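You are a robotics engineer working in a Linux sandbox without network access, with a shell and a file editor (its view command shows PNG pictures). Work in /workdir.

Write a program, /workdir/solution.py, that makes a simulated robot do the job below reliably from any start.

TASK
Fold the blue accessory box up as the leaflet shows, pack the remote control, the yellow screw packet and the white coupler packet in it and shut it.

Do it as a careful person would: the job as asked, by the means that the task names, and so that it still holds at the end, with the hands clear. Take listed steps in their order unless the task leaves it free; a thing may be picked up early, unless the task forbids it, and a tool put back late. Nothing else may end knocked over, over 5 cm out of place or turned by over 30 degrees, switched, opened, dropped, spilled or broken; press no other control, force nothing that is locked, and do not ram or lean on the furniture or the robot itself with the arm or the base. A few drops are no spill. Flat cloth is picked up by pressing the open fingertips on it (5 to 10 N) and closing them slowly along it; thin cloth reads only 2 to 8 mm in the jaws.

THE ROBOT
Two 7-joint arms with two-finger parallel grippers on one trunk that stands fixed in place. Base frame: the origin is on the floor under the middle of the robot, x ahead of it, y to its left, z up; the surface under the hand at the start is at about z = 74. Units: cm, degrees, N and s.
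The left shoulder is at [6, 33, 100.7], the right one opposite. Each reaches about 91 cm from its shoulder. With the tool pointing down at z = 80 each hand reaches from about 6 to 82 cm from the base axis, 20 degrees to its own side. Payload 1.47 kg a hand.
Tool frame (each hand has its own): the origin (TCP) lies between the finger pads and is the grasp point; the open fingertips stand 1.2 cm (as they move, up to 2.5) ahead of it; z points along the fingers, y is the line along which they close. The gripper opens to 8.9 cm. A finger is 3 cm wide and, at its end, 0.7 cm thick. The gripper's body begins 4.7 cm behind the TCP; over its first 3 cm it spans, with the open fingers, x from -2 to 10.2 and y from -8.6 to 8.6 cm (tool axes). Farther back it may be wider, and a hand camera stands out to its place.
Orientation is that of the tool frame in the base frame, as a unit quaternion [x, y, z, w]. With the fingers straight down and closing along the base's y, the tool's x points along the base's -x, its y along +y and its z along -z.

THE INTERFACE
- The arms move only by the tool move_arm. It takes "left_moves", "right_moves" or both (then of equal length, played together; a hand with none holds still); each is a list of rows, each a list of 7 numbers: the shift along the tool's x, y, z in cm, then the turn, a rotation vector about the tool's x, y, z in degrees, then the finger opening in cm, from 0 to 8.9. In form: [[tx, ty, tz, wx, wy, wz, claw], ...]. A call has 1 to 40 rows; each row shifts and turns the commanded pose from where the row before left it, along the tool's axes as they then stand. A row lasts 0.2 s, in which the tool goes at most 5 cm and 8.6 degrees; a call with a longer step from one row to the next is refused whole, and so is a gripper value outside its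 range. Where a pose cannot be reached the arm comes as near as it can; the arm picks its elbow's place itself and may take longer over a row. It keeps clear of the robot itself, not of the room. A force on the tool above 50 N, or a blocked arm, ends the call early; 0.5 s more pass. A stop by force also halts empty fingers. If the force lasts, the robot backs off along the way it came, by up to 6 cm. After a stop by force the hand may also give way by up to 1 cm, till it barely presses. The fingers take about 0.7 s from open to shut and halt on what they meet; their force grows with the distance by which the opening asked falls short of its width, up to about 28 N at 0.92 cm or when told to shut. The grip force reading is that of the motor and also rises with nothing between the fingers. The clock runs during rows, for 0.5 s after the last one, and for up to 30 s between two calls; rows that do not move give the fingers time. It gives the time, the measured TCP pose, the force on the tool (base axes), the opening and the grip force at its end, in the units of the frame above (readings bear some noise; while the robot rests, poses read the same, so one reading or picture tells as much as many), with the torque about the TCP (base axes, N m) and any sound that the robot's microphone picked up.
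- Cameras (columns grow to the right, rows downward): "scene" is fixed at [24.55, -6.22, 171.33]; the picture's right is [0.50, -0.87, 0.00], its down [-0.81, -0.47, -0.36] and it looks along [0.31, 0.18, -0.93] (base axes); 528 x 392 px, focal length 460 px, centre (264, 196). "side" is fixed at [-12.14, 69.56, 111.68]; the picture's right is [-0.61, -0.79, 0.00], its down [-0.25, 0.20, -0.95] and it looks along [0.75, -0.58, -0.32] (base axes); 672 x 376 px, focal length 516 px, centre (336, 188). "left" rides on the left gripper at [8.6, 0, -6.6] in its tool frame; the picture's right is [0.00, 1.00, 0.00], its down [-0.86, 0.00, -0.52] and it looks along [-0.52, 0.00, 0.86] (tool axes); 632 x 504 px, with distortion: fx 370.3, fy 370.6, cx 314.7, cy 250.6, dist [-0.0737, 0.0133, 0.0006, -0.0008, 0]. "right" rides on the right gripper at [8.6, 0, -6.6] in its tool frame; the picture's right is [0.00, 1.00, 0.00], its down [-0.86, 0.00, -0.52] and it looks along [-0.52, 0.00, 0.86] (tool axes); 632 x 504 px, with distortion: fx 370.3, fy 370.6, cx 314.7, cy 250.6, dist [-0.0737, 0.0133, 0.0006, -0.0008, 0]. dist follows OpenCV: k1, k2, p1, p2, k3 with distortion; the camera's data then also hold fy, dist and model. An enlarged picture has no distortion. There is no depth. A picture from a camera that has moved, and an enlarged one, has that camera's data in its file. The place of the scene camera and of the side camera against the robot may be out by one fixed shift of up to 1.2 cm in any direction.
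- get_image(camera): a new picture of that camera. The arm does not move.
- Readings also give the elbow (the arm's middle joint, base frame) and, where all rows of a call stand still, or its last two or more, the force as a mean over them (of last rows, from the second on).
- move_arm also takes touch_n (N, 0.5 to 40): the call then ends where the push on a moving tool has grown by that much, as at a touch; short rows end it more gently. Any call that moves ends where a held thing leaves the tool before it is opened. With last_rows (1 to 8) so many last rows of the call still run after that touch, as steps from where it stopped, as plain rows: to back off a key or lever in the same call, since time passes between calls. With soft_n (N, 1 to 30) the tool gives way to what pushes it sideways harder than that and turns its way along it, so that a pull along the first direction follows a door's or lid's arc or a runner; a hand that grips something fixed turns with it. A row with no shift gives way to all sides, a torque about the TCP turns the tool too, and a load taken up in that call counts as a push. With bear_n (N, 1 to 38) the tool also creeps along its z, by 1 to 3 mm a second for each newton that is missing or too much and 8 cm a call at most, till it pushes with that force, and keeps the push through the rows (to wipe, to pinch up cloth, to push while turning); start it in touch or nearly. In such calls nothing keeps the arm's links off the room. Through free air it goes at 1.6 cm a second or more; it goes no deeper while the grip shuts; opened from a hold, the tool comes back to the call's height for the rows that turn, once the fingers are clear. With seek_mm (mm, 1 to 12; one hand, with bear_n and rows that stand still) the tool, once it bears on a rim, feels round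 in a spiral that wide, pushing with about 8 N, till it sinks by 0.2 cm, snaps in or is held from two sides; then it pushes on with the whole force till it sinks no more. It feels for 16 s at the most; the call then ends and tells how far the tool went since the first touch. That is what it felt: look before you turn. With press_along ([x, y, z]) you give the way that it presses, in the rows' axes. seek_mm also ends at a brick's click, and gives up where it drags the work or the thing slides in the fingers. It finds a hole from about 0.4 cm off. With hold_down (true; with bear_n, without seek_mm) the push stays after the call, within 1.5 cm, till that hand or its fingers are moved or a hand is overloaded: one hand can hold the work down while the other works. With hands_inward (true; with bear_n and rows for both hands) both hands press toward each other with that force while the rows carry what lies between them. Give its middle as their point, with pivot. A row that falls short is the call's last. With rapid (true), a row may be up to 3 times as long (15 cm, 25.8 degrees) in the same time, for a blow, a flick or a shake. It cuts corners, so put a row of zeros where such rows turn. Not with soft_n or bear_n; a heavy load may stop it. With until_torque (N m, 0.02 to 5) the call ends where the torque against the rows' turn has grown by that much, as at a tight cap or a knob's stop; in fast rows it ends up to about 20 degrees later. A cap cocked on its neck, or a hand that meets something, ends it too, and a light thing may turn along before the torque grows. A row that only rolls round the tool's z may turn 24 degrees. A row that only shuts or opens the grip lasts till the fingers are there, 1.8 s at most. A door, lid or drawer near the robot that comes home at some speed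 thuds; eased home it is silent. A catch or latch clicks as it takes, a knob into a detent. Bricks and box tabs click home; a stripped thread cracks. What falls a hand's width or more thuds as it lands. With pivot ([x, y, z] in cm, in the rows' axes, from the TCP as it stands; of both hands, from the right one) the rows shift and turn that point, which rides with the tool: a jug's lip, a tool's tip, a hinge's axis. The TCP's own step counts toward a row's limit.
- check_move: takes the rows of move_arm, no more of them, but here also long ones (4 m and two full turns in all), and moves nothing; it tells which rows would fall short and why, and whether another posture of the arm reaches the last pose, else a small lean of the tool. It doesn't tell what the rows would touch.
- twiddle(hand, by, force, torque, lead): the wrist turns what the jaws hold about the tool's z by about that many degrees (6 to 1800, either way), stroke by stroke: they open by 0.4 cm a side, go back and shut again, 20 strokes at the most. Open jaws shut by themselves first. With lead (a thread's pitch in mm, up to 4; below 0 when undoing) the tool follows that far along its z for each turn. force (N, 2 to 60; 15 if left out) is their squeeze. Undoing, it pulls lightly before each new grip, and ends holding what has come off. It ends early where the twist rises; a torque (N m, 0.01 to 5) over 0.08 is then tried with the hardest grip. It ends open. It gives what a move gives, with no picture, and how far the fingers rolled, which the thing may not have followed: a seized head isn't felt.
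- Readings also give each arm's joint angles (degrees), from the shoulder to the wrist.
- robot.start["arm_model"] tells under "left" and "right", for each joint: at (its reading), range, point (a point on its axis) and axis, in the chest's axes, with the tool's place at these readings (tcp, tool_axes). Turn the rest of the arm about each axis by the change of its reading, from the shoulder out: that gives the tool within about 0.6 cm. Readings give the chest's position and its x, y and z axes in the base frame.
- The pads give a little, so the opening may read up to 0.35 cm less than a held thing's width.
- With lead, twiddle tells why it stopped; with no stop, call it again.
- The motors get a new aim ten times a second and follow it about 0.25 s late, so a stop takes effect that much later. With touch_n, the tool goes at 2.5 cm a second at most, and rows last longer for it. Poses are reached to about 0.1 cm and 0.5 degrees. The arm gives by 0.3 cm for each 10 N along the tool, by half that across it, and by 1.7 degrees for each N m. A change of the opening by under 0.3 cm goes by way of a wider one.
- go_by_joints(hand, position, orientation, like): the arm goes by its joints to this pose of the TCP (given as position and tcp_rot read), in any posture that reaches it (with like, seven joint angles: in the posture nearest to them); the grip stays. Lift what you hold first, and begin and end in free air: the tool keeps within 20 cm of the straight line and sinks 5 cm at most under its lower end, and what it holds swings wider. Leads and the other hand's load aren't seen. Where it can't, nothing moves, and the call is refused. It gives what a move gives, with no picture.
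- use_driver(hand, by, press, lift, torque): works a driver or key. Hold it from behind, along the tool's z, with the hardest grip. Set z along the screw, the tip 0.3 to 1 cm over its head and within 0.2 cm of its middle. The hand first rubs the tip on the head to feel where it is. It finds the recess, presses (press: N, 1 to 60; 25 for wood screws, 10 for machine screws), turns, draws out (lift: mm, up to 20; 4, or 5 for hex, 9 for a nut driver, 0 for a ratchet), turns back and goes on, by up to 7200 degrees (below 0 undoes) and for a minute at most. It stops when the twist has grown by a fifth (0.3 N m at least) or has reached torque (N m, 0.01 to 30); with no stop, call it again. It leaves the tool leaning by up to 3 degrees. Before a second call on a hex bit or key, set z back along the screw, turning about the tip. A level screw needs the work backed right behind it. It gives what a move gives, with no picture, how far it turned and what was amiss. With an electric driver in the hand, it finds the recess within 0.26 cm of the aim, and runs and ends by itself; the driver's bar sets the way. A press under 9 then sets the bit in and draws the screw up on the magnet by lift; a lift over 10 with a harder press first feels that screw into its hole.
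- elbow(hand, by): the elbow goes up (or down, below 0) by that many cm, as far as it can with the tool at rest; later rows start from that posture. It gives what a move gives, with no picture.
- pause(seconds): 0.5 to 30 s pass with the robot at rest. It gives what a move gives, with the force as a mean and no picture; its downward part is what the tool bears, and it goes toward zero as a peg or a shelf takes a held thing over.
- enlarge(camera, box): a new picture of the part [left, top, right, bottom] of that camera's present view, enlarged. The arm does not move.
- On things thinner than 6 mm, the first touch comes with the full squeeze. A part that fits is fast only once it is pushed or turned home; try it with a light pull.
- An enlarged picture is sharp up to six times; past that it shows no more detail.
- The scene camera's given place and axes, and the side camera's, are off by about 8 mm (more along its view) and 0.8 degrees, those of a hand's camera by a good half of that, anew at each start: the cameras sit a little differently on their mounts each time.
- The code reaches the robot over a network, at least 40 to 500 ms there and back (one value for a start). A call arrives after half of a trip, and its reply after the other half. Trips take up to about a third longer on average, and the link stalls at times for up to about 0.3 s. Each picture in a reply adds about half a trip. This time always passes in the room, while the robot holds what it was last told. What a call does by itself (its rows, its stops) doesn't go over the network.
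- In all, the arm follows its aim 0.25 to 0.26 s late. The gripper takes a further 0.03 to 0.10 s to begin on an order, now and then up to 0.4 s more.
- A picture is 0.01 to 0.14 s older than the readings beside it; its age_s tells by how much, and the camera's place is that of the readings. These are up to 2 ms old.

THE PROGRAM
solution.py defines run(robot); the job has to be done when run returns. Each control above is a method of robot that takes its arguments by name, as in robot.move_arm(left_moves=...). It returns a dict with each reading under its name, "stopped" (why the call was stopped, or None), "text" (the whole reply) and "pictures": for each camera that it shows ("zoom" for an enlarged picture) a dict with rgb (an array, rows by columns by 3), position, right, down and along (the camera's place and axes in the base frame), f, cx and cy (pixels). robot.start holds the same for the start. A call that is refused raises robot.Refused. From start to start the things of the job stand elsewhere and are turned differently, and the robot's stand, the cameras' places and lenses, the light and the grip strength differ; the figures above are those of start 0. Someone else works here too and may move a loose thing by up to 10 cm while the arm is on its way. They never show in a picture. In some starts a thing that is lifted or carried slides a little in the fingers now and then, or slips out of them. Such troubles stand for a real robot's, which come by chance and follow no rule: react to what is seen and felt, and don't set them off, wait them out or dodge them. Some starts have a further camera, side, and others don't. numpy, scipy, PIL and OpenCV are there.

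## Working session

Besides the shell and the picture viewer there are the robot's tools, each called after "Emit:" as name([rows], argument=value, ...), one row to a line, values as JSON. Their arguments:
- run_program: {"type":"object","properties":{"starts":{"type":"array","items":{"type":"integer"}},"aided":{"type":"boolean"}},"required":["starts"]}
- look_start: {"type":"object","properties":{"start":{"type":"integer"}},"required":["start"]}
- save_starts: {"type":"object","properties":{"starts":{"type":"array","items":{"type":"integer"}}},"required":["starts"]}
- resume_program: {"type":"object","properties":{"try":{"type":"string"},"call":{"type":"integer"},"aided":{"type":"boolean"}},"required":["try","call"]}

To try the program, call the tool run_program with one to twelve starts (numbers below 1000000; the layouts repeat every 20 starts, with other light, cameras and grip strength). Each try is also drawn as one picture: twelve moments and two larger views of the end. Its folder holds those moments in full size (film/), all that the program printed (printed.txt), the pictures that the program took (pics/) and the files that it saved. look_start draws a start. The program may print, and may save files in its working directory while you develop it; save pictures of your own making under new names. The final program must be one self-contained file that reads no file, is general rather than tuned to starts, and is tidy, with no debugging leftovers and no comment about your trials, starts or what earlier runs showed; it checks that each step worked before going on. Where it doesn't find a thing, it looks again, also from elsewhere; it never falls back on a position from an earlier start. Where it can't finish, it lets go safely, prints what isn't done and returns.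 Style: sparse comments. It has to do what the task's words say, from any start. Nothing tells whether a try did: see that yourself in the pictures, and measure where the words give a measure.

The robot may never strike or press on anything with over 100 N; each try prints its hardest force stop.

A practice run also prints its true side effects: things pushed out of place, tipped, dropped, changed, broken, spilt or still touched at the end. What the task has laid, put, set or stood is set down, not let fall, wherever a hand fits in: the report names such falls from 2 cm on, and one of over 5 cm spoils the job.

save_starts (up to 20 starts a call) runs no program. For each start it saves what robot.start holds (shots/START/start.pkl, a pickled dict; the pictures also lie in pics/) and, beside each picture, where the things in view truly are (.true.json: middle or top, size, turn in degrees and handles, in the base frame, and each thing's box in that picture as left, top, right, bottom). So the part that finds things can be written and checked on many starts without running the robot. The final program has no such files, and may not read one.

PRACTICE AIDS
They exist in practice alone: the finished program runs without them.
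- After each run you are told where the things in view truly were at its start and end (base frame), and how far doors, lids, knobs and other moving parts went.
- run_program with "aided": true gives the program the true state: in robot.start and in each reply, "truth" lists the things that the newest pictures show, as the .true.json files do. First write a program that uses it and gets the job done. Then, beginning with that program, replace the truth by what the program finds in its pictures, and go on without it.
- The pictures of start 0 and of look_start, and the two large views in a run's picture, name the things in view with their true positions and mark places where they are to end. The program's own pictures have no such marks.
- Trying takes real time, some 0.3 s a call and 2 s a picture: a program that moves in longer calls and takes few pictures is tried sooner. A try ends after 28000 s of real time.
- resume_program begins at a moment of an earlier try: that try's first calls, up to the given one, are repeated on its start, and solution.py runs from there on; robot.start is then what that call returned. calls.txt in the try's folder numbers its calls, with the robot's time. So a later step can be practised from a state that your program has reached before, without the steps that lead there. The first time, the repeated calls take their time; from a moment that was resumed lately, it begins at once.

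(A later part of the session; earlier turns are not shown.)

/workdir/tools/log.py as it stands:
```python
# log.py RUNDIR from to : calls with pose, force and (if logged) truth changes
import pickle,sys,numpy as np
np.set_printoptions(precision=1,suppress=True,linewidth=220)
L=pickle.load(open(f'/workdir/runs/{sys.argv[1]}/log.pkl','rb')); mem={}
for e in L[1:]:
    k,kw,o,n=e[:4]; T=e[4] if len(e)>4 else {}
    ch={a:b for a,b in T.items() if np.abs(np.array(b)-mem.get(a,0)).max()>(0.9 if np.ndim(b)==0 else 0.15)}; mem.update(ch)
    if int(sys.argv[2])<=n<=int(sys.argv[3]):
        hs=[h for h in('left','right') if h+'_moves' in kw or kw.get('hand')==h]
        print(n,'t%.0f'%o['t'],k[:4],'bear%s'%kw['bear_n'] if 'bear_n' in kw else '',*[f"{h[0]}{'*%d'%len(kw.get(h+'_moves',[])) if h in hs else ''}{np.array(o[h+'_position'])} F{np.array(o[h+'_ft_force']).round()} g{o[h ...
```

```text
truly, at the end (base frame, cm): blue accessory box middle [42.9, 14.6, 74.1], turned -94.0 degrees; remote control middle [43.3, 14.5, 75.1], turned -94.0 degrees; blue accessory box inside top [43.3, 14.6, 74.3], turned -94.0 degrees; yellow screw packet middle [43.7, 20.3, 75.1], turned -95.0 degrees; white coupler packet middle [43.1, 8.9, 75.1], turned -92.0 degrees; red t-shirt middle [37.0, -37.0, 77.3]; grey washing basket middle [38.0, -37.6, 76.0], turned -90.0 degrees; blue accessory box left wall top middle [43.6, 24.1, 81.5], turned to 80.9 degrees (shut 90.0, open 0.0); blue accessory box left front ear middle [40.2, 24.3, 77.7], turned to 89.6 degrees (shut 90.0, open 0.0); blue accessory box left lid wing middle [43.5, 23.3, 78.9], turned to 89.2 degrees (shut 90.0, open 0.0); blue accessory box left outer wall middle [43.6, 24.4, 77.8], turned to 89.7 degrees (shut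 90.0, open 0.0); blue accessory box left inner wall middle [43.6, 23.7, 78.0], turned to 98.4 degrees (shut 90.0, open 0.0); blue accessory box left back ear middle [46.9, 23.8, 77.6], turned to 89.6 degrees (shut 90.0, open 0.0); teal t-shirt middle [62.4, 60.1, 77.2]; blue accessory box lid middle [43.0, 14.6, 81.6], turned to 87.3 degrees (shut 90.0, open 0.0); blue accessory box tuck flap middle [37.0, 15.0, 78.5], turned to 92.3 degrees (shut 90.0, open 0.0)
truly, parts that move: blue accessory box right inner wall turns from 90 (shut) to 0 (open) degrees: 0 at the start, 0 to 106.7 on the way, 99 at the end; blue accessory box right wall top turns from 90 (shut) to 0 (open) degrees: 0 at the start, -0.1 to 98.3 on the way, 80.4 at the end; blue accessory box right outer wall turns from 90 (shut) to 0 (open) degrees: 0 at the start, -0.7 to 90.3 on the way, 89.7 at the end; blue accessory box right back ear turns from 90 (shut) to 0 (open) degrees: 0 at the start, 0 to 153 on the way, 89.6 at the end; blue accessory box left outer wall turns from 90 (shut) to 0 (open) degrees: 0 at the start, -1.4 to 90.3 on the way, 89.7 at the end; blue accessory box right lid wing turns from 90 (shut) to 0 (open) degrees: 0 at the start, -0.3 to 166.2 on the way, 90.1 at the end; blue accessory box right front ear turns from 90 (shut) to 0 (open) degrees: -0 at the start, -9.1 to 168.4 on the way, 89.6 at the end; blue accessory box left back ear turns from 90 (shut) to 0 (open) degrees: 0 at the start, -0.3 to 150.7 on the way, 89.6 at the end
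[408] look: [42.9 14.7 -4.5] sh[0.9] e[ 0.03  0.09 -0.46] llw=89.0/89 rlw=78.3/nan
t 911.4 real 1995

start 28: the program ran to its end; ended at 906 s after 411 calls; force stops 0; side effects: none; picture: runs/052_start28/film.png
truly, at the start (base frame, cm): blue accessory box middle [48.3, 26.6, 74.1], turned -94.0 degrees; remote control middle [66.0, 1.6, 75.8], turned -90.0 degrees; blue accessory box inside top [48.7, 26.6, 74.3], turned -94.0 degrees; yellow screw packet middle [66.0, -5.8, 75.8], turned -90.0 degrees; white coupler packet middle [66.0, -13.3, 75.8], turned -90.0 degrees; blue accessory box front wall middle [38.6, 27.2, 74.1], turned to 0.0 degrees (shut 90.0, open 0.0); blue accessory box right outer wall middle [47.4, 13.1, 74.1], turned to 0.0 degrees (shut 90.0, open 0.0); blue accessory box right front ear middle [37.9, 15.0, 74.1], turned to -0.0 degrees (shut 90.0, open 0.0); blue accessory box back wall middle [58.1, 26.0, 74.1], turned to -0.0 degrees (shut 90.0, open 0.0); red t-shirt middle [47.0, -32.0, 77.3]; blue accessory box right wall top middle [47.2, 9.1, 74.1], turned to 0.0 degrees (shut 90.0, open 0.0); blue accessory box right inner wall middle [46.9, 5.2, 74.1], turned to 0.0 degrees (shut 90.0, open 0.0); blue accessory box right back ear middle [57.2, 13.7, 74.1], turned to 0.0 degrees (shut 90.0, open 0.0); blue accessory box left front ear middle [39.4, 39.5, 74.1], turned to -0.0 degrees (shut 90.0, open 0.0); blue accessory box left outer wall middle [49.2, 40.1, 74.1], turned to 0.0 degrees (shut 90.0, open 0.0); grey washing basket middle [48.0, -32.6, 76.0], turned -90.0 degrees
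truly, at the end (base frame, cm): blue accessory box middle [42.1, 14.7, 74.1], turned -93.0 degrees; remote control middle [42.5, 14.8, 75.1], turned -93.0 degrees; blue accessory box inside top [42.5, 14.6, 74.3], turned -93.0 degrees; yellow screw packet middle [43.6, 20.5, 75.1], turned -100.0 degrees; white coupler packet middle [42.6, 8.7, 75.1], turned -85.0 degrees; red t-shirt middle [47.0, -32.0, 77.3]; grey washing basket middle [48.0, -32.6, 76.0], turned -90.0 degrees; blue accessory box left wall top middle [42.5, 24.2, 81.5], turned to 82.4 degrees (shut 90.0, open 0.0); blue accessory box left front ear middle [39.1, 24.3, 77.7], turned to 89.6 degrees (shut 90.0, open 0.0); blue accessory box left lid wing middle [42.4, 23.4, 78.9], turned to 89.2 degrees (shut 90.0, open 0.0); blue accessory box left outer wall middle [42.6, 24.5, 77.8], turned to 89.7 degrees (shut 90.0, open 0.0); blue accessory box left inner wall middle [42.5, 23.8, 77.9], turned to 97.0 degrees (shut 90.0, open 0.0); blue accessory box left back ear middle [45.8, 24.0, 77.6], turned to 89.6 degrees (shut 90.0, open 0.0); blue accessory box lid middle [42.1, 14.7, 81.6], turned to 87.2 degrees (shut 90.0, open 0.0); blue accessory box tuck flap middle [36.2, 14.9, 78.5], turned to 92.4 degrees (shut 90.0, open 0.0); blue accessory box front wall middle [35.9, 14.9, 77.8], turned to 89.3 degrees (shut 90.0, open 0.0)
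truly, parts that move: blue accessory box front wall turns from 90 (shut) to 0 (open) degrees: 0 at the start, -25.3 to 135.1 on the way, 89.3 at the end; blue accessory box right outer wall turns from 90 (shut) to 0 (open) degrees: 0 at the start, -0.7 to 90.3 on the way, 89.7 at the end; blue accessory box right front ear turns from 90 (shut) to 0 (open) degrees: -0 at the start, -8.3 to 170.1 on the way, 89.6 at the end; blue accessory box back wall turns from 90 (shut) to 0 (open) degrees: -0 at the start, -0.1 to 136.8 on the way, 91 at the end; blue accessory box right wall top turns from 90 (shut) to 0 (open) degrees: 0 at the start, 0 to 99.6 on the way, 80.9 at the end; blue accessory box right inner wall turns from 90 (shut) to 0 (open) degrees: 0 at the start, 0 to 110.3 on the way, 98.5 at the end; blue accessory box right back ear turns from 90 (shut) to 0 (open) degrees: 0 at the start, -0.1 to 154.2 on the way, 89.6 at the end; blue accessory box left front ear turns from 90 (shut) to 0 (open) degrees: -0 at the start, -1.1 to 164.8 on the way, 89.6 at the end
[411] look: [42.2 14.7 -2.4] sh[0.8] e[ 0.1  -0.02  0.56] llw=76.7/89! rlw=89.0/nan
t 905.8 real 1906

start 21: the program ran to its end; ended at 838 s after 352 calls; force stops 0; side effects: none; picture: runs/052_start21/film.png
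truly, at the start (base frame, cm): blue accessory box middle [41.1, 15.6, 74.1], turned -85.0 degrees; remote control middle [71.6, -8.5, 75.8], turned -171.0 degrees; blue accessory box inside top [41.5, 15.7, 74.3], turned -85.0 degrees; yellow screw packet middle [64.3, -9.7, 75.8], turned -171.0 degrees; white coupler packet middle [56.8, -10.8, 75.8], turned -171.0 degrees; blue accessory box left outer wall middle [40.0, 29.1, 74.1], turned to 0.0 degrees (shut 90.0, open 0.0); blue accessory box left wall top middle [39.7, 33.1, 74.1], turned to 0.0 degrees (shut 90.0, open 0.0); blue accessory box left front ear middle [30.5, 27.1, 74.1], turned to -0.0 degrees (shut 90.0, open 0.0); blue accessory box left back ear middle [49.8, 28.6, 74.1], turned to 0.0 degrees (shut 90.0, open 0.0); blue accessory box front wall middle [31.3, 14.9, 74.1], turned to 0.0 degrees (shut 90.0, open 0.0); blue accessory box back wall middle [50.9, 16.4, 74.1], turned to -0.0 degrees (shut 90.0, open 0.0); red t-shirt middle [42.0, -37.0, 77.3]; blue accessory box left inner wall middle [39.4, 37.0, 74.1], turned to 0.0 degrees (shut 90.0, open 0.0); blue accessory box right inner wall middle [42.8, -5.7, 74.1], turned to 0.0 degrees (shut 90.0, open 0.0); grey washing basket middle [43.0, -37.6, 76.0], turned -90.0 degrees; blue accessory box right wall top middle [42.5, -1.8, 74.1], turned to 0.0 degrees (shut 90.0, open 0.0)
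truly, at the end (base frame, cm): blue accessory box middle [42.2, 14.7, 74.1], turned -92.0 degrees; remote control middle [42.7, 14.7, 75.1], turned 88.0 degrees; blue accessory box inside top [42.6, 14.6, 74.3], turned -92.0 degrees; yellow screw packet middle [42.7, 20.6, 75.1], turned 84.0 degrees; white coupler packet middle [42.8, 9.0, 75.1], turned 92.0 degrees; red t-shirt middle [42.0, -37.0, 77.3]; grey washing basket middle [43.0, -37.6, 76.0], turned -90.0 degrees; blue accessory box left wall top middle [42.6, 24.2, 81.5], turned to 88.3 degrees (shut 90.0, open 0.0); blue accessory box left front ear middle [39.1, 24.3, 77.7], turned to 89.5 degrees (shut 90.0, open 0.0); blue accessory box left outer wall middle [42.6, 24.5, 77.8], turned to 89.6 degrees (shut 90.0, open 0.0); blue accessory box left lid wing middle [42.5, 23.4, 78.8], turned to 89.2 degrees (shut 90.0, open 0.0); blue accessory box left inner wall middle [42.5, 23.8, 77.9], turned to 91.1 degrees (shut 90.0, open 0.0); blue accessory box left back ear middle [45.9, 24.0, 77.6], turned to 89.6 degrees (shut 90.0, open 0.0); blue accessory box lid middle [42.2, 14.7, 81.5], turned to 88.5 degrees (shut 90.0, open 0.0); blue accessory box tuck flap middle [36.3, 14.9, 78.2], turned to 91.2 degrees (shut 90.0, open 0.0); blue accessory box front wall middle [36.0, 14.9, 77.8], turned to 89.3 degrees (shut 90.0, open 0.0)
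truly, parts that move: blue accessory box left outer wall turns from 90 (shut) to 0 (open) degrees: 0 at the start, -1.3 to 90.3 on the way, 89.6 at the end; blue accessory box left wall top turns from 90 (shut) to 0 (open) degrees: 0 at the start, 0 to 99.6 on the way, 88.3 at the end; blue accessory box left front ear turns from 90 (shut) to 0 (open) degrees: -0 at the start, -1.4 to 167.2 on the way, 89.5 at the end; blue accessory box left back ear turns from 90 (shut) to 0 (open) degrees: 0 at the start, -0.2 to 152.7 on the way, 89.6 at the end; blue accessory box front wall turns from 90 (shut) to 0 (open) degrees: 0 at the start, -24.9 to 135.4 on the way, 89.3 at the end; blue accessory box back wall turns from 90 (shut) to 0 (open) degrees: -0 at the start, -0.1 to 136.5 on the way, 91 at the end; blue accessory box left inner wall turns from 90 (shut) to 0 (open) degrees: 0 at the start, 0 to 109.7 on the way, 91.1 at the end; blue accessory box right inner wall turns from 90 (shut) to 0 (open) degrees: 0 at the start, 0 to 110.3 on the way, 98.2 at the end
[352] look: [42.2 14.7 -1.6] sh[0.9] e[0.03 0.03 0.38] llw=89.0/89 rlw=79.3/nan
t 837.7 real 1823

start 30: the program ran to its end; ended at 787 s after 346 calls; force stops 0; side effects: none; picture: runs/052_start30/film.png
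truly, at the start (base frame, cm): blue accessory box middle [36.5, 18.9, 74.1], turned -80.0 degrees; remote control middle [56.0, -3.4, 75.8], turned -90.0 degrees; blue accessory box inside top [36.8, 19.0, 74.3], turned -80.0 degrees; yellow screw packet middle [56.0, -10.8, 75.8], turned -90.0 degrees; white coupler packet middle [56.0, -18.3, 75.8], turned -90.0 degrees; blue accessory box left back ear middle [43.8, 32.7, 74.1], turned to 0.0 degrees (shut 90.0, open 0.0); blue accessory box back wall middle [46.1, 20.7, 74.1], turned to -0.0 degrees (shut 90.0, open 0.0); blue accessory box left lid wing middle [53.5, 33.7, 74.1], turned to 0.0 degrees (shut 90.0, open 0.0); blue accessory box left outer wall middle [34.0, 32.2, 74.1], turned to 0.0 degrees (shut 90.0, open 0.0); goods board middle [55.0, -10.8, 74.5], turned -90.0 degrees; blue accessory box lid middle [55.6, 22.4, 74.1], turned to -0.0 degrees (shut 90.0, open 0.0); blue accessory box left wall top middle [33.3, 36.1, 74.1], turned to 0.0 degrees (shut 90.0, open 0.0); blue accessory box right inner wall middle [40.3, -2.1, 74.1], turned to 0.0 degrees (shut 90.0, open 0.0); blue accessory box left inner wall middle [32.6, 40.0, 74.1], turned to 0.0 degrees (shut 90.0, open 0.0); blue accessory box right wall top middle [39.6, 1.7, 74.1], turned to 0.0 degrees (shut 90.0, open 0.0); red t-shirt middle [37.0, -37.0, 77.3]
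truly, at the end (base frame, cm): blue accessory box middle [38.9, 14.8, 74.1], turned -93.0 degrees; remote control middle [39.4, 14.9, 75.1], turned -93.0 degrees; blue accessory box inside top [39.3, 14.8, 74.3], turned -93.0 degrees; yellow screw packet middle [39.8, 20.8, 75.1], turned -98.0 degrees; white coupler packet middle [39.0, 9.1, 75.1], turned -90.0 degrees; red t-shirt middle [37.0, -37.0, 77.3]; grey washing basket middle [38.0, -37.6, 76.0], turned -90.0 degrees; blue accessory box left wall top middle [39.4, 24.3, 81.4], turned to 90.8 degrees (shut 90.0, open 0.0); blue accessory box left outer wall middle [39.4, 24.6, 77.8], turned to 89.6 degrees (shut 90.0, open 0.0); blue accessory box left lid wing middle [39.4, 23.5, 78.7], turned to 89.2 degrees (shut 90.0, open 0.0); blue accessory box left front ear middle [36.0, 24.4, 77.7], turned to 89.6 degrees (shut 90.0, open 0.0); blue accessory box left inner wall middle [39.4, 23.9, 77.8], turned to 88.6 degrees (shut 90.0, open 0.0); blue accessory box left back ear middle [42.7, 24.1, 77.6], turned to 89.6 degrees (shut 90.0, open 0.0); goods board middle [55.0, -10.8, 74.5], turned -90.0 degrees; blue accessory box lid middle [38.9, 14.8, 81.5], turned to 88.8 degrees (shut 90.0, open 0.0); teal t-shirt middle [62.4, 60.1, 77.2]
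truly, parts that move: blue accessory box left back ear turns from 90 (shut) to 0 (open) degrees: 0 at the start, -0.4 to 149.5 on the way, 89.6 at the end; blue accessory box back wall turns from 90 (shut) to 0 (open) degrees: -0 at the start, -0.1 to 136.7 on the way, 91 at the end; blue accessory box left lid wing turns from 90 (shut) to 0 (open) degrees: 0 at the start, 0 to 161.8 on the way, 89.2 at the end; blue accessory box left outer wall turns from 90 (shut) to 0 (open) degrees: 0 at the start, -1.4 to 90.3 on the way, 89.6 at the end; blue accessory box lid turns from 90 (shut) to 0 (open) degrees: -0 at the start, -4.2 to 88.8 on the way, 88.8 at the end; blue accessory box left wall top turns from 90 (shut) to 0 (open) degrees: 0 at the start, 0 to 99.7 on the way, 90.8 at the end; blue accessory box right inner wall turns from 90 (shut) to 0 (open) degrees: 0 at the start, -0.5 to 109.8 on the way, 98.4 at the end; blue accessory box left inner wall turns from 90 (shut) to 0 (open) degrees: 0 at the start, 0 to 101.5 on the way, 88.6 at the end
[346] look: [39.  14.9 -2.8] sh[0.9] e[0.08 0.06 0.19] llw=73.3/89! lwt=85.0/91 liw=95.0/89 rlw=89.0/nan
t 786.6 real 1778

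start 33: the program ran to its end; ended at 549 s after 245 calls; force stops 0; side effects: fixing pack was dropped, not set down; yellow screw packet was let fall 6 cm into its place; picture: runs/052_start33/film.png
truly, at the start (base frame, cm): blue accessory box middle [47.6, 11.8, 74.1], turned -99.0 degrees; remote control middle [66.0, -13.4, 75.8], turned -90.0 degrees; blue accessory box inside top [48.0, 11.7, 74.3], turned -99.0 degrees; yellow screw packet middle [66.0, -20.8, 75.8], turned -90.0 degrees; white coupler packet middle [66.0, -28.3, 75.8], turned -90.0 degrees; blue accessory box front wall middle [38.0, 13.3, 74.1], turned to 0.0 degrees (shut 90.0, open 0.0); blue accessory box left front ear middle [40.0, 25.4, 74.1], turned to -0.0 degrees (shut 90.0, open 0.0); blue accessory box left outer wall middle [49.8, 25.1, 74.1], turned to 0.0 degrees (shut 90.0, open 0.0); blue accessory box left wall top middle [50.4, 29.1, 74.1], turned to 0.0 degrees (shut 90.0, open 0.0); blue accessory box back wall middle [57.3, 10.2, 74.1], turned to -0.0 degrees (shut 90.0, open 0.0); blue accessory box left back ear middle [59.1, 22.4, 74.1], turned to 0.0 degrees (shut 90.0, open 0.0); blue accessory box right front ear middle [36.2, 1.2, 74.1], turned to -0.0 degrees (shut 90.0, open 0.0); blue accessory box left inner wall middle [51.0, 32.9, 74.1], turned to 0.0 degrees (shut 90.0, open 0.0); blue accessory box right outer wall middle [45.5, -1.5, 74.1], turned to 0.0 degrees (shut 90.0, open 0.0); blue accessory box right inner wall middle [44.3, -9.3, 74.1], turned to 0.0 degrees (shut 90.0, open 0.0); red t-shirt middle [47.0, -47.0, 77.3]
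truly, at the end (base frame, cm): blue accessory box middle [42.6, 13.7, 74.1], turned -89.0 degrees; remote control middle [66.0, -13.4, 75.8], turned -90.0 degrees; blue accessory box inside top [43.0, 13.7, 74.3], turned -89.0 degrees; yellow screw packet middle [65.1, -20.7, 78.5], turned -92.0 degrees; white coupler packet middle [66.0, -28.3, 75.8], turned -90.0 degrees; blue accessory box left lid wing middle [49.3, 25.2, 87.4], turned to 0.5 degrees (shut 90.0, open 0.0); blue accessory box left wall top middle [42.5, 23.2, 81.5], turned to 88.0 degrees (shut 90.0, open 0.0); red t-shirt middle [47.0, -47.0, 77.3]; blue accessory box left front ear middle [38.9, 23.2, 77.8], turned to 89.5 degrees (shut 90.0, open 0.0); blue accessory box left outer wall middle [42.5, 23.6, 77.8], turned to 89.6 degrees (shut 90.0, open 0.0); grey washing basket middle [48.0, -47.6, 76.0], turned -90.0 degrees; blue accessory box left inner wall middle [42.5, 22.8, 77.9], turned to 91.4 degrees (shut 90.0, open 0.0); blue accessory box left back ear middle [46.0, 23.3, 77.8], turned to 89.5 degrees (shut 90.0, open 0.0); blue accessory box tuck flap middle [50.1, 13.8, 96.7], turned to 0.1 degrees (shut 90.0, open 0.0); blue accessory box right lid wing middle [49.7, 2.4, 87.4], turned to -0.2 degrees (shut 90.0, open 0.0); blue accessory box lid middle [49.5, 13.8, 87.4], turned to -0.6 degrees (shut 90.0, open 0.0)
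truly, parts that move: blue accessory box front wall turns from 90 (shut) to 0 (open) degrees: 0 at the start, -24.8 to 134.8 on the way, 87.2 at the end; blue accessory box left front ear turns from 90 (shut) to 0 (open) degrees: -0 at the start, -0.7 to 166.4 on the way, 89.5 at the end; blue accessory box left outer wall turns from 90 (shut) to 0 (open) degrees: 0 at the start, -1.2 to 90.3 on the way, 89.6 at the end; blue accessory box left wall top turns from 90 (shut) to 0 (open) degrees: 0 at the start, 0 to 99.8 on the way, 88 at the end; blue accessory box back wall turns from 90 (shut) to 0 (open) degrees: -0 at the start, -0.1 to 136.3 on the way, 87.1 at the end; blue accessory box left back ear turns from 90 (shut) to 0 (open) degrees: 0 at the start, -0.2 to 152.8 on the way, 89.5 at the end; blue accessory box right front ear turns from 90 (shut) to 0 (open) degrees: -0 at the start, -6.1 to 164.2 on the way, 89.5 at the end; blue accessory box left inner wall turns from 90 (shut) to 0 (open) degrees: 0 at the start, 0 to 109.8 on the way, 91.4 at the end
GIVEUP the yellow screw packet was not found
t 548.5 real 1340

start 35: the program ran to its end; ended at 900 s after 349 calls; force stops 0; side effects: none; picture: runs/052_start35/film.png
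truly, at the start (base frame, cm): blue accessory box middle [42.2, 22.9, 74.1], turned -101.0 degrees; remote control middle [58.8, -6.2, 75.8], turned 2.0 degrees; blue accessory box inside top [42.6, 22.8, 74.3], turned -101.0 degrees; yellow screw packet middle [66.2, -5.9, 75.8], turned 2.0 degrees; white coupler packet middle [73.7, -5.6, 75.8], turned 2.0 degrees; blue accessory box left wall top middle [45.5, 40.1, 74.1], turned to 0.0 degrees (shut 90.0, open 0.0); blue accessory box left back ear middle [54.0, 33.2, 74.1], turned to 0.0 degrees (shut 90.0, open 0.0); blue accessory box left outer wall middle [44.7, 36.2, 74.1], turned to 0.0 degrees (shut 90.0, open 0.0); blue accessory box left inner wall middle [46.2, 44.0, 74.1], turned to 0.0 degrees (shut 90.0, open 0.0); blue accessory box left lid wing middle [63.4, 30.5, 74.1], turned to 0.0 degrees (shut 90.0, open 0.0); blue accessory box left front ear middle [35.0, 36.8, 74.1], turned to -0.0 degrees (shut 90.0, open 0.0); blue accessory box back wall middle [51.8, 21.1, 74.1], turned to -0.0 degrees (shut 90.0, open 0.0); blue accessory box lid middle [61.3, 19.3, 74.1], turned to -0.0 degrees (shut 90.0, open 0.0); blue accessory box front wall middle [32.6, 24.8, 74.1], turned to 0.0 degrees (shut 90.0, open 0.0); blue accessory box right inner wall middle [38.2, 1.9, 74.1], turned to 0.0 degrees (shut 90.0, open 0.0); blue accessory box right wall top middle [38.9, 5.7, 74.1], turned to 0.0 degrees (shut 90.0, open 0.0)
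truly, at the end (base frame, cm): blue accessory box middle [41.8, 15.0, 74.1], turned -93.0 degrees; remote control middle [42.1, 15.0, 75.1], turned -93.0 degrees; blue accessory box inside top [42.2, 15.0, 74.3], turned -93.0 degrees; yellow screw packet middle [42.8, 20.6, 75.1], turned -96.0 degrees; white coupler packet middle [42.1, 9.4, 75.1], turned -90.0 degrees; red t-shirt middle [42.0, -32.0, 77.3]; grey washing basket middle [43.0, -32.6, 76.0], turned -90.0 degrees; blue accessory box left wall top middle [42.3, 24.5, 81.5], turned to 90.3 degrees (shut 90.0, open 0.0); blue accessory box left front ear middle [38.9, 24.7, 77.7], turned to 89.6 degrees (shut 90.0, open 0.0); blue accessory box left lid wing middle [42.2, 23.7, 78.9], turned to 89.5 degrees (shut 90.0, open 0.0); blue accessory box left outer wall middle [42.3, 24.8, 77.8], turned to 89.6 degrees (shut 90.0, open 0.0); blue accessory box left inner wall middle [42.3, 24.1, 77.8], turned to 89.1 degrees (shut 90.0, open 0.0); blue accessory box left back ear middle [45.6, 24.3, 77.6], turned to 89.6 degrees (shut 90.0, open 0.0); blue accessory box lid middle [41.8, 15.0, 81.6], turned to 87.4 degrees (shut 90.0, open 0.0); blue accessory box tuck flap middle [35.9, 15.3, 78.5], turned to 92.2 degrees (shut 90.0, open 0.0); blue accessory box front wall middle [35.6, 15.3, 77.8], turned to 89.3 degrees (shut 90.0, open 0.0)
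truly, parts that move: blue accessory box left wall top turns from 90 (shut) to 0 (open) degrees: 0 at the start, 0 to 99.3 on the way, 90.3 at the end; blue accessory box left back ear turns from 90 (shut) to 0 (open) degrees: 0 at the start, -0.2 to 149.6 on the way, 89.6 at the end; blue accessory box left outer wall turns from 90 (shut) to 0 (open) degrees: 0 at the start, -1.3 to 90.3 on the way, 89.6 at the end; blue accessory box left inner wall turns from 90 (shut) to 0 (open) degrees: 0 at the start, 0 to 99.6 on the way, 89.1 at the end; blue accessory box left lid wing turns from 90 (shut) to 0 (open) degrees: 0 at the start, 0 to 166.1 on the way, 89.5 at the end; blue accessory box left front ear turns from 90 (shut) to 0 (open) degrees: -0 at the start, -1.2 to 166.7 on the way, 89.6 at the end; blue accessory box back wall turns from 90 (shut) to 0 (open) degrees: -0 at the start, -0.1 to 136.6 on the way, 91 at the end; blue accessory box lid turns from 90 (shut) to 0 (open) degrees: -0 at the start, -3.9 to 87.4 on the way, 87.4 at the end
[349] look: [41.7 15.1 -3.3] sh[0.9] e[-0.09  0.13 -0.35] llw=78.4/90! lwt=85.0/90 liw=95.0/89 rlw=72.8/nan
t 899.7 real 1912

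start 36: the program ran to its end; ended at 873 s after 359 calls; force stops 0; side effects: none; picture: runs/052_start36/film.png
truly, at the start (base frame, cm): blue accessory box middle [46.0, 14.9, 74.1], turned -101.0 degrees; remote control middle [69.0, -8.0, 75.8], turned -88.0 degrees; blue accessory box inside top [46.4, 14.9, 74.3], turned -101.0 degrees; yellow screw packet middle [69.3, -15.4, 75.8], turned -88.0 degrees; white coupler packet middle [69.6, -22.9, 75.8], turned -88.0 degrees; blue accessory box right inner wall middle [42.0, -6.1, 74.1], turned to 0.0 degrees (shut 90.0, open 0.0); blue accessory box right wall top middle [42.7, -2.2, 74.1], turned to 0.0 degrees (shut 90.0, open 0.0); blue accessory box left outer wall middle [48.5, 28.2, 74.1], turned to 0.0 degrees (shut 90.0, open 0.0); blue accessory box left front ear middle [38.8, 28.8, 74.1], turned to -0.0 degrees (shut 90.0, open 0.0); blue accessory box left wall top middle [49.2, 32.1, 74.1], turned to 0.0 degrees (shut 90.0, open 0.0); blue accessory box right outer wall middle [43.4, 1.7, 74.1], turned to 0.0 degrees (shut 90.0, open 0.0); blue accessory box front wall middle [36.4, 16.8, 74.1], turned to 0.0 degrees (shut 90.0, open 0.0); blue accessory box left back ear middle [57.8, 25.2, 74.1], turned to 0.0 degrees (shut 90.0, open 0.0); blue accessory box left inner wall middle [50.0, 36.0, 74.1], turned to 0.0 degrees (shut 90.0, open 0.0); blue accessory box right back ear middle [53.2, 1.1, 74.1], turned to 0.0 degrees (shut 90.0, open 0.0); blue accessory box back wall middle [55.6, 13.1, 74.1], turned to -0.0 degrees (shut 90.0, open 0.0)
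truly, at the end (base frame, cm): blue accessory box middle [41.4, 16.1, 74.1], turned -89.0 degrees; remote control middle [41.8, 15.9, 75.1], turned -90.0 degrees; blue accessory box inside top [41.8, 16.1, 74.3], turned -89.0 degrees; yellow screw packet middle [42.0, 21.6, 75.1], turned -92.0 degrees; white coupler packet middle [41.3, 10.2, 75.1], turned -91.0 degrees; red t-shirt middle [47.0, -42.0, 77.3]; blue accessory box left wall top middle [41.3, 25.7, 81.5], turned to 88.7 degrees (shut 90.0, open 0.0); grey washing basket middle [48.0, -42.6, 76.0], turned -90.0 degrees; blue accessory box left lid wing middle [41.3, 24.9, 78.8], turned to 89.2 degrees (shut 90.0, open 0.0); blue accessory box left outer wall middle [41.3, 26.0, 77.8], turned to 89.6 degrees (shut 90.0, open 0.0); blue accessory box left front ear middle [37.8, 25.6, 77.7], turned to 89.6 degrees (shut 90.0, open 0.0); blue accessory box left inner wall middle [41.3, 25.3, 77.9], turned to 90.8 degrees (shut 90.0, open 0.0); blue accessory box left back ear middle [44.6, 25.7, 77.6], turned to 89.6 degrees (shut 90.0, open 0.0); blue accessory box lid middle [41.4, 16.1, 81.5], turned to 88.4 degrees (shut 90.0, open 0.0); blue accessory box tuck flap middle [35.5, 16.1, 78.2], turned to 91.2 degrees (shut 90.0, open 0.0); blue accessory box front wall middle [35.2, 16.1, 77.8], turned to 89.3 degrees (shut 90.0, open 0.0)
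truly, parts that move: blue accessory box right inner wall turns from 90 (shut) to 0 (open) degrees: 0 at the start, 0 to 110.1 on the way, 98.7 at the end; blue accessory box right wall top turns from 90 (shut) to 0 (open) degrees: 0 at the start, 0 to 99.4 on the way, 80.7 at the end; blue accessory box left outer wall turns from 90 (shut) to 0 (open) degrees: 0 at the start, -1.3 to 90.3 on the way, 89.6 at the end; blue accessory box left front ear turns from 90 (shut) to 0 (open) degrees: -0 at the start, -1.2 to 167.8 on the way, 89.6 at the end; blue accessory box left wall top turns from 90 (shut) to 0 (open) degrees: 0 at the start, 0 to 99.3 on the way, 88.7 at the end; blue accessory box right outer wall turns from 90 (shut) to 0 (open) degrees: 0 at the start, -0.7 to 90.3 on the way, 89.7 at the end; blue accessory box front wall turns from 90 (shut) to 0 (open) degrees: 0 at the start, -25.3 to 135.2 on the way, 89.3 at the end; blue accessory box left back ear turns from 90 (shut) to 0 (open) degrees: 0 at the start, -0.2 to 154.2 on the way, 89.6 at the end
[359] look: [41.4 16.2  0.8] sh[0.8] e[ 0.01  0.1  -0.18] llw=89.0/89 rlw=89.0/nan
t 872.8 real 1875
```

```bash
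cd /workdir; tail -n 22 runs/052_start24/dbg.txt | cut -c1-200; echo; tail -n 14 runs/052_start33/dbg.txt | cut -c1-200; python tools/log.py 052_start33 208 232 | cut -c1-220
```

```text
[269] pinched: l[-6.2  3.   3.3] F[0. 0. 0.] g0.29 25N fw=89
[278] flap held: r[ 7.4 -4.4 23.5] F[-0. -0.  1.] g0.30 25N 
[284] wing over: r[ 6.5 -5.2 14.4] F[-1. -1.  0.] g1.40 1N rlw=166 l=-4 tf=55 box[-0.1  0.1  1. ]
[294] look: [40.  15.1 -1.6] sh[0.7 0.7 0.9] e[0.1  0.   0.37] tf=55.0/55 rlw=89.4/88
[299] look: [40.  15.2 -1.6] sh[0.6 0.8] e[0.15 0.06 0.41]
[301] pinched: r[-6.3 -2.9  3.6] F[-1.  0.  3.] g0.28 25N 
[307] wing over: l[ 5.8  5.3 14.5] F[1. 2. 0.] g1.31 2N llw=165
[317] look: [40.2 14.9 -1.4] sh[0.7 0.7 0. ] e[ 0.03 -0.06  0.6 ] tf=54.8/55 llw=88.9/89
[320] backed: l[8.1 6.9 5.7] F[ 0. -1. -0.] g0.00  box[-0.   0.1 -0.6]
[322] caught: r[ 4.2 -1.9 17.7] F[-1.  2.  4.] g5.17 0N tf=112 l=8 box[-0.  -0.  -0.6]
[323] lid: r[-0.9 -1.9 11.8] F[-0.  1.  5.] g5.50 3N tf=123 l=39 bw=91 box[-0.  -0.  -0.6]
[324] lid: r[-1.4 -1.9 10. ] F[-2. -1.  5.] g6.04 3N l=51 box[ 0.1 -0.  -0.6]
[325] lid: r[-1.6 -1.9  9.4] F[2. 2. 4.] g5.90 4N l=58 box[ 0.1 -0.  -0.6]
[326] lid: r[-2.6 -1.9  8.5] F[2. 1. 4.] g5.63 4N l=66 box[-0.6  0.1 -0.6]
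[327] lid down: r[-3.1 -1.9  9.4] F[-1. -2.  4.] g6.04 4N tf=107 box[-0.7  0.1  0.4]
[328] lid down: r[-3.9 -2.   9.2] F[1. 2. 2.] g7.57 1N  box[-0.7 -0.  -0.6]
[329] lid down: r[-4.  -2.   7.8] F[1. 1. 2.] g7.57 1N tf=101 l=76 box[-0.8 -0.  -0.6]
[330] lid down: r[-4.1 -2.1  6.7] F[1. 1. 3.] g7.57 2N tf=97 l=82 box[-0.9 -0.1 -0.6]
[331] lid down: r[-4.1 -2.1  5.9] F[1. 2. 3.] g7.57 1N l=90 tf=90 box[-0.9 -0.1 -0.6]
[340] look: [39.4 14.8 -1.3] sh[0.6 0.6 0.7] e[0.09 0.02 0.73] l=26.4/90! tf=62.9/90!
GIVEUP the front wall could not be gripped
t 794.7 real 1801

[206] pressed: r[-2.2 -9.4  1.2] F[-2. -2. 13.] g1.09 6N 
[208] relaxed: r[-2.3 -9.5  1.9] F[ 0. -0. -0.] g3.06 0N riw=102 rwt=78
[209] squeezed: r[-2.4 -9.5  1.6] F[-1. -1.  0.] g0.94 14N 
   >> 210 heard: click, click
[210] pressed: r[-2.3 -9.4  1.4] F[-5. -7. 15.] g0.94 14N rwt=80
[219] look: [42.6 13.8  1.1] sh[0.9] e[0.01 0.05 0.07] bw=86.9/nan
[220] goods: yel e[0.2 0.2 0.  0.5] whi e[0.3 0.2 0.  0.5] rem e[0.2 0.3 0.  0.5]
[222] found: yel e[0.1 0.1 0.  0.5]
[225] gripped: r[ 22.6 -35.    2.1] F[0. 0. 0.] g4.65 26N 
   >> 226 stopped in row 9 (right hand): the held thing left the tool
[228] stowed: yel NONE[ 65.1 -20.7  75.   -2. ] tilt90
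[231] goods: yel NONE[ 65.1 -20.7  75.   -2. ] tilt90
GIVEUP the yellow screw packet was not found
t 548.5 real 1340
208 t474 move  r*5[39.8  4.1 78.3] F[-0.  0. -1.] g3.1  blu=[42.6 13.7 74.1  1.   0. ] riw=102 rwt=78
209 t477 move  r*9[39.7  4.2 78. ] F[-2. -0. -0.] g0.9  rwt=79
210 t479 move  r*9[39.8  4.2 77.8] F[-5. -7. 15.] g0.9  riw=100
211 t480 move  r*2[39.7  4.  78.2] F[ 0. -1. -6.] g0.9  blu=[42.6 13.5 74.4  0.   1. ]
212 t482 move  r*4[39.8  4.  78.3] F[ 1. -2. -4.] g1.0 
213 t485 move  r*9[39.6  4.1 86.6] F[-1.  0. -0.] g3.0  blu=[42.6 13.7 74.2  1.   0. ] rwt=80 riw=99
214 t489 move  r*12[ 39.8 -30.5 103.8] F[-0.  0. -1.] g3.0 
215 t490 go_b  r*0[ 40. -30. 103.] F[-2.  0.  0.] g3.0 
216 t493 move  l*10[39.9 23.  86.5] F[ 1. -0.  1.] g3.0 
217 t496 move  l*10[ 38.2  46.1 103.9] F[1. 0. 1.] g3.0 
218 t497 go_b  l*0[ 38.  46. 103.] F[ 0. -0. -0.] g3.0 
221 t505 move  r*18[ 65.5 -20.6  85.5] F[-1. -0.  0.] g8.8 
223 t507 move  r*2[ 65.2 -20.6  84.7] F[ 0.  0. -0.] g6.6 
224 t511 move  r*15[ 65.2 -20.8  77.7] F[-1. -1. -1.] g6.6  yel=[ 63.  -20.5  75.8   0.    0. ]
225 t513 move  r*4[ 64.9 -20.8  78.2] F[-0. -1. -0.] g4.7  yel=[ 62.8 -20.7  76.   -1.    0. ]
226 t515 move  r*22[ 56.6 -17.8  90.3] F[-0.  1.  2.] g3.6 stopped in row 9 (right hand): the held thing left the tool; yel=[ 65.1 -20.7  78.5  -2.   90. ]
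227 t519 move  r*17[39.3 11.3 88.1] F[ 0.  0. -0.] g8.9 
229 t523 move  r*13[ 40.2 -29.9 102.9] F[-0.  0. -0.] g8.9 
230 t524 go_b  r*0[ 39.9 -30.  103. ] F[-0. -1.  0.] g8.9 
232 t527 move  r*10[56.5  1.6 99. ] F[ 0. -0.  0.] g8.9 
```

```bash
cd /workdir && for d in runs/052_start*; do echo == $d; grep -A1 -E "side 60" $d/dbg.txt | grep look | cut -c1-170; grep -E "TEST|thud|limit" $d/dbg.txt | cut -c1-130; done
```

```text
== runs/052_start20
[165] look: [42.7 14.2 -0.8] sh[0.6 0.2 0.8] e[ 0.02 -0.1  -0.81] bw=89.6/89 low=49.4/55 rfe=100.4/90!
[218] look: [42.4 14.  -1.5] sh[0.6 0.2 0.8] e[ 0.07 -0.06 -0.48] bw=86.5/86 low=53.4/58 rbe=74.3/90!
[246] look: [42.6 20.9 -0.1] sh[0.8 0.7 0.9] e[-0.02  0.05 -1.08] bw=85.4/nan row=58.1/58
   >> 149 stopped in row 9 (right hand): the force on the tool passed its limit at 50 N (the readings are from after the stop)
TEST RETRY 0
   >> 301 heard: thud stopped in row 13 (right hand): the held thing left the tool
== runs/052_start21
[170] look: [42.5 13.8  1.4] sh[0.5 0.4 0.7] e[ 0.03 -0.04  0.38] bw=89.0/89 low=57.7/56 rbe=81.8/90
[196] look: [42.3 17.4  0.4] sh[0.8 0.7 0.8] e[-0.07  0.21  0.37] bw=87.6/nan row=58.5/57
== runs/052_start24
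[171] look: [40.  13.4  2. ] sh[0.6 0.5 0.8] e[ 0.   -0.1   0.05] bw=89.1/89 low=57.7/57 rfe=101.6/90!
[198] look: [40.  16.6  0.7] sh[0.8 0.6 0.8] e[-0.03 -0.01  0.68] bw=87.9/nan row=60.2/58
== runs/052_start26
[174] look: [42.2 15.1 -1. ] sh[0.6 0.5 0.3] e[-0.09 -0.1  -0.03] bw=90.1/88 low=58.4/55 rfe=99.2/90 rwt=-10.0/1!
[227] look: [41.6 15.1 -1.3] sh[0.5 0.5 0.3] e[-0.12 -0.18 -0.3 ] bw=89.2/88 low=60.7/58 rfe=101.4/90! rwt=-11.0/1!
[253] look: [41.5 24.5 -0.7] sh[0.7 0.6 0.5] e[-0.13  0.03 -0.74] bw=84.9/nan row=56.2/56
[277] look: [41.4 24.4 -0.1] sh[0.6 0.7 0.8] e[-0.14  0.   -0.12] bw=85.7/nan rlw=14.6/1! row=59.1/59
TEST RETRY 0
TEST RETRY 1
== runs/052_start28
[176] look: [42.1 19.1  0.6] sh[0.6 0.5 0.6] e[-0.05 -0.08  0.56] bw=88.3/89 low=56.5/55
[202] look: [42.1 27.1  0.7] sh[0.5 0.7 0.7] e[-0.07  0.06 -0.29] bw=87.1/nan row=60.5/58
[226] look: [42.3 27.3  0.5] sh[0.5 0.7 0.9] e[-0.12  0.19  0.53] bw=86.8/nan row=60.7/59
TEST RETRY 1
== runs/052_start29
[174] look: [44.8 13.7  1.6] sh[0.6 0.6 0.5] e[-0.04 -0.17  0.62] bw=90.3/90 low=57.6/57 rfe=98.8/90 rbe=85.0/90
[201] look: [44.7 13.8  0.5] sh[0.8 0.7 0.5] e[0.03 0.05 0.48] bw=88.9/nan row=56.9/56
[225] look: [44.9 13.9  0.3] sh[0.7 0.8 0.8] e[-0.05  0.06  0.3 ] bw=88.4/nan row=58.8/58
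TEST RETRY 1
== runs/052_start30
[170] look: [39.7 13.8  0.3] sh[0.7 0.3 0.8] e[ 0.03 -0.    0.25] bw=89.0/88 low=52.7/55 rbe=76.7/90!
[195] look: [39.6 20.8 -0.1] sh[0.8 0.5 0.5] e[ 0.03  0.13 -0.05] bw=88.0/nan lwt=85.0/91 liw=95.0/90 row=57.7/58
== runs/052_start33
[173] look: [42.5 13.7  1.2] sh[0.6 0.4 0.6] e[-0.08 -0.02  0.25] bw=88.5/89 low=59.0/57 rfe=96.9/90 rwt=-4.4/1
[199] look: [42.5 13.7  0.5] sh[0.8 0.5 0.8] e[0.   0.18 0.49] bw=86.8/nan row=61.4/59
== runs/052_start34
[194] look: [42.5 13.8 -0.1] sh[0.5 0.5 0.8] e[-0.1   0.01 -0.1 ] bw=84.3/85 low=59.8/57 rfe=97.6/90 rbe=78.8/90!
[221] look: [42.5 13.9  0.8] sh[0.7 0.7 0.2] e[-0.08  0.19 -0.17] bw=84.0/nan row=59.1/60
   >> 30 stopped in row 3 (right hand): the force on the tool passed its limit at 50 N (the readings are from after the stop)
== runs/052_start35
[175] look: [42.4 15.9 -1.9] sh[0.6 0.3 0.4] e[-0.04 -0.04 -0.87] bw=88.6/88 low=55.3/56 rbe=75.9/90! rwt=-7.2/1
[201] look: [42.4 24.9 -0.4] sh[0.8 0.7 0.2] e[-0.    0.2  -0.44] bw=87.5/nan row=59.6/59
== runs/052_start36
[175] look: [42.4 13.4  0. ] sh[0.4 0.5 0.9] e[-0.13 -0.09  0.01] bw=88.4/90 low=57.4/56
[203] look: [42.6 16.5  0.6] sh[0.7 0.6 0.8] e[0.06 0.1  0.57] bw=89.5/nan row=55.8/58
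== runs/052_start38
[170] look: [42.7 13.8 -0.5] sh[0.7 0.3 0.8] e[ 0.09  0.01 -0.54] bw=87.6/87 low=51.5/57 rfe=83.3/90 rbe=83.5/90
[193] look: [42.4 25.5  0.6] sh[0.8 0.6 0.8] e[ 0.01  0.03 -0.44] bw=85.4/nan lwt=85.0/91 liw=95.0/89 row=58.3/57
   >> 250 heard: thud stopped in row 17 (right hand): the held thing left the tool
```

```bash
cd /workdir; ls; wc -l p0.py p1.py p2.py p3.py dev.py solution.py; cat solution.py; cat tools/build.sh; cat p0.py
```

```text
__pycache__
dev.py
lib.py
main.py
p0.py
p1.py
p2.py
p3.py
pics
runs
shots
sight.py
solution.py
start0
tools
   91 p0.py
  305 p1.py
  135 p2.py
  757 p3.py
  122 dev.py
    5 solution.py
 1415 total
import sys,os; sys.path.insert(0,'/workdir')
from dev import *
def run(robot):
    j=Dry(robot) if os.environ.get('FAKE') else Dev(robot)
    guarded(j,j.work)
cd /workdir; cat p0.py p1.py p2.py p3.py > main.py
import re
from contextlib import suppress

import cv2
import numpy as np
from scipy.ndimage import gaussian_filter
from scipy.spatial.transform import Rotation as Rot

X, Y, Z = np.eye(3)
HAND = {1: 'left', -1: 'right'}
TABLE = 74.0
CARD, HALF_U, HALF_V = 0.3, 6.15, 9.83
FRONT_H, BACK_H, LID = 7.25, 7.3, 11.95
FINGER, RIB, STIFF = 0.7, 1.4, 16
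HOME = {1: [38, 46, 103], -1: [40, -30, 103]}
SHOULDER = np.array([6, -33])
LENS = np.array([8.6, 0, -6.6])
GOODS = {'yellow screw packet': (7.0, 4.6, 1.6), 'white coupler packet': (8.4, 4.2, 1.7), 'remote control': (11.0, 4.0, 1.6)}
RED_KEY = 4.1 - 1.1j


def sin(a): return np.sin(np.radians(a))
def cos(a): return np.cos(np.radians(a))
def unit(a): return np.asarray(a, float) / np.linalg.norm(a)
def rot(axis, deg): return Rot.from_rotvec(unit(axis) * deg, degrees=True).as_matrix()


def tip_reach(gap):
    a = np.linspace(0, 0.85, 50)
    gaps = 2 * (0.8997 + 3.5465 * np.cos(a) - 4.2039 * np.sin(a))
    return float(np.interp(-gap, -gaps, 1.2 + 3.5465 * np.sin(a) + 4.2039 * (np.cos(a) - 1)))


def tool_axes(az, lean):
    down = np.array([[cos(az), sin(az), 0], [sin(az), -cos(az), 0], [0, 0, -1]])
    return Rot.from_rotvec([-lean[1], lean[0], 0], degrees=True).as_matrix() @ down


def tool_angles(R, mid):
    up = -R[:, 2]
    lean = up[:2] / max(np.hypot(*up[:2]), 1e-9) * np.degrees(np.arctan2(np.hypot(*up[:2]), up[2]))
    x = Rot.from_rotvec([lean[1], -lean[0], 0], degrees=True).apply(R[:, 0])
    return (np.degrees(np.arctan2(x[1], x[0])) - mid + 180) % 360 + mid - 180, lean


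def pose(point, az, lean=(0, 0), gap=0.0, toward=None, by=0.0):
    """Fingertip centre, azimuth of the camera, lean and opening. With toward, the place of the
    fingertips that lies by that much along the closing line goes to the point."""
    p = np.array(point, float)
    if toward is not None:
        y = tool_axes(az, lean)[:, 1]
        p -= y * by * np.sign(y @ toward)
    return np.array([*p, az, *lean, gap], float)


def moved(q, du=0.0, dv=0.0, dz=0.0, z=None, gap=None):
    q = q + [du, dv, dz, 0, 0, 0, 0]
    q[2] = q[2] if z is None else z
    q[6] = q[6] if gap is None else gap
    return q


def drawn_back(q, by, gap=None):
    return moved(q, *(-by * tool_axes(q[3], q[4:6])[:, 2]), gap=gap)


def turned(q, point, axis, deg):
    R = rot(axis, deg)
    az, lean = tool_angles(R @ tool_axes(q[3], q[4:6]), q[3])
    return pose(point + R @ (q[:3] - point), az, lean, q[6])


def mirror(az, side):
    return az if side > 0 else 360 - az


def peek(target, az, lean, distance, gap=8.9):
    """The hand's pose from which its camera sees the target, clear of the fingers."""
    return pose(target - tool_axes(az, lean) @ (LENS + distance * unit([-0.4, 0, 0.92]) - tip_reach(gap) * Z), az, lean, gap)


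def at_side(s, w, z, lean, gap=0.0, out=0.0, forward=12):
    """The pose whose inner fingertip stands by w outside a side wall's crease, at the height z."""
    q = pose([-2.3, s * (HALF_V + w), z + 1.5 * sin(forward)], mirror(360, s), (-forward, 0), gap, -s * Y, gap / 2 + out)
    return turned(q, np.array([0, s * (HALF_V + w), z]), -s * X, lean)


class GiveUp(Exception):
    pass
```

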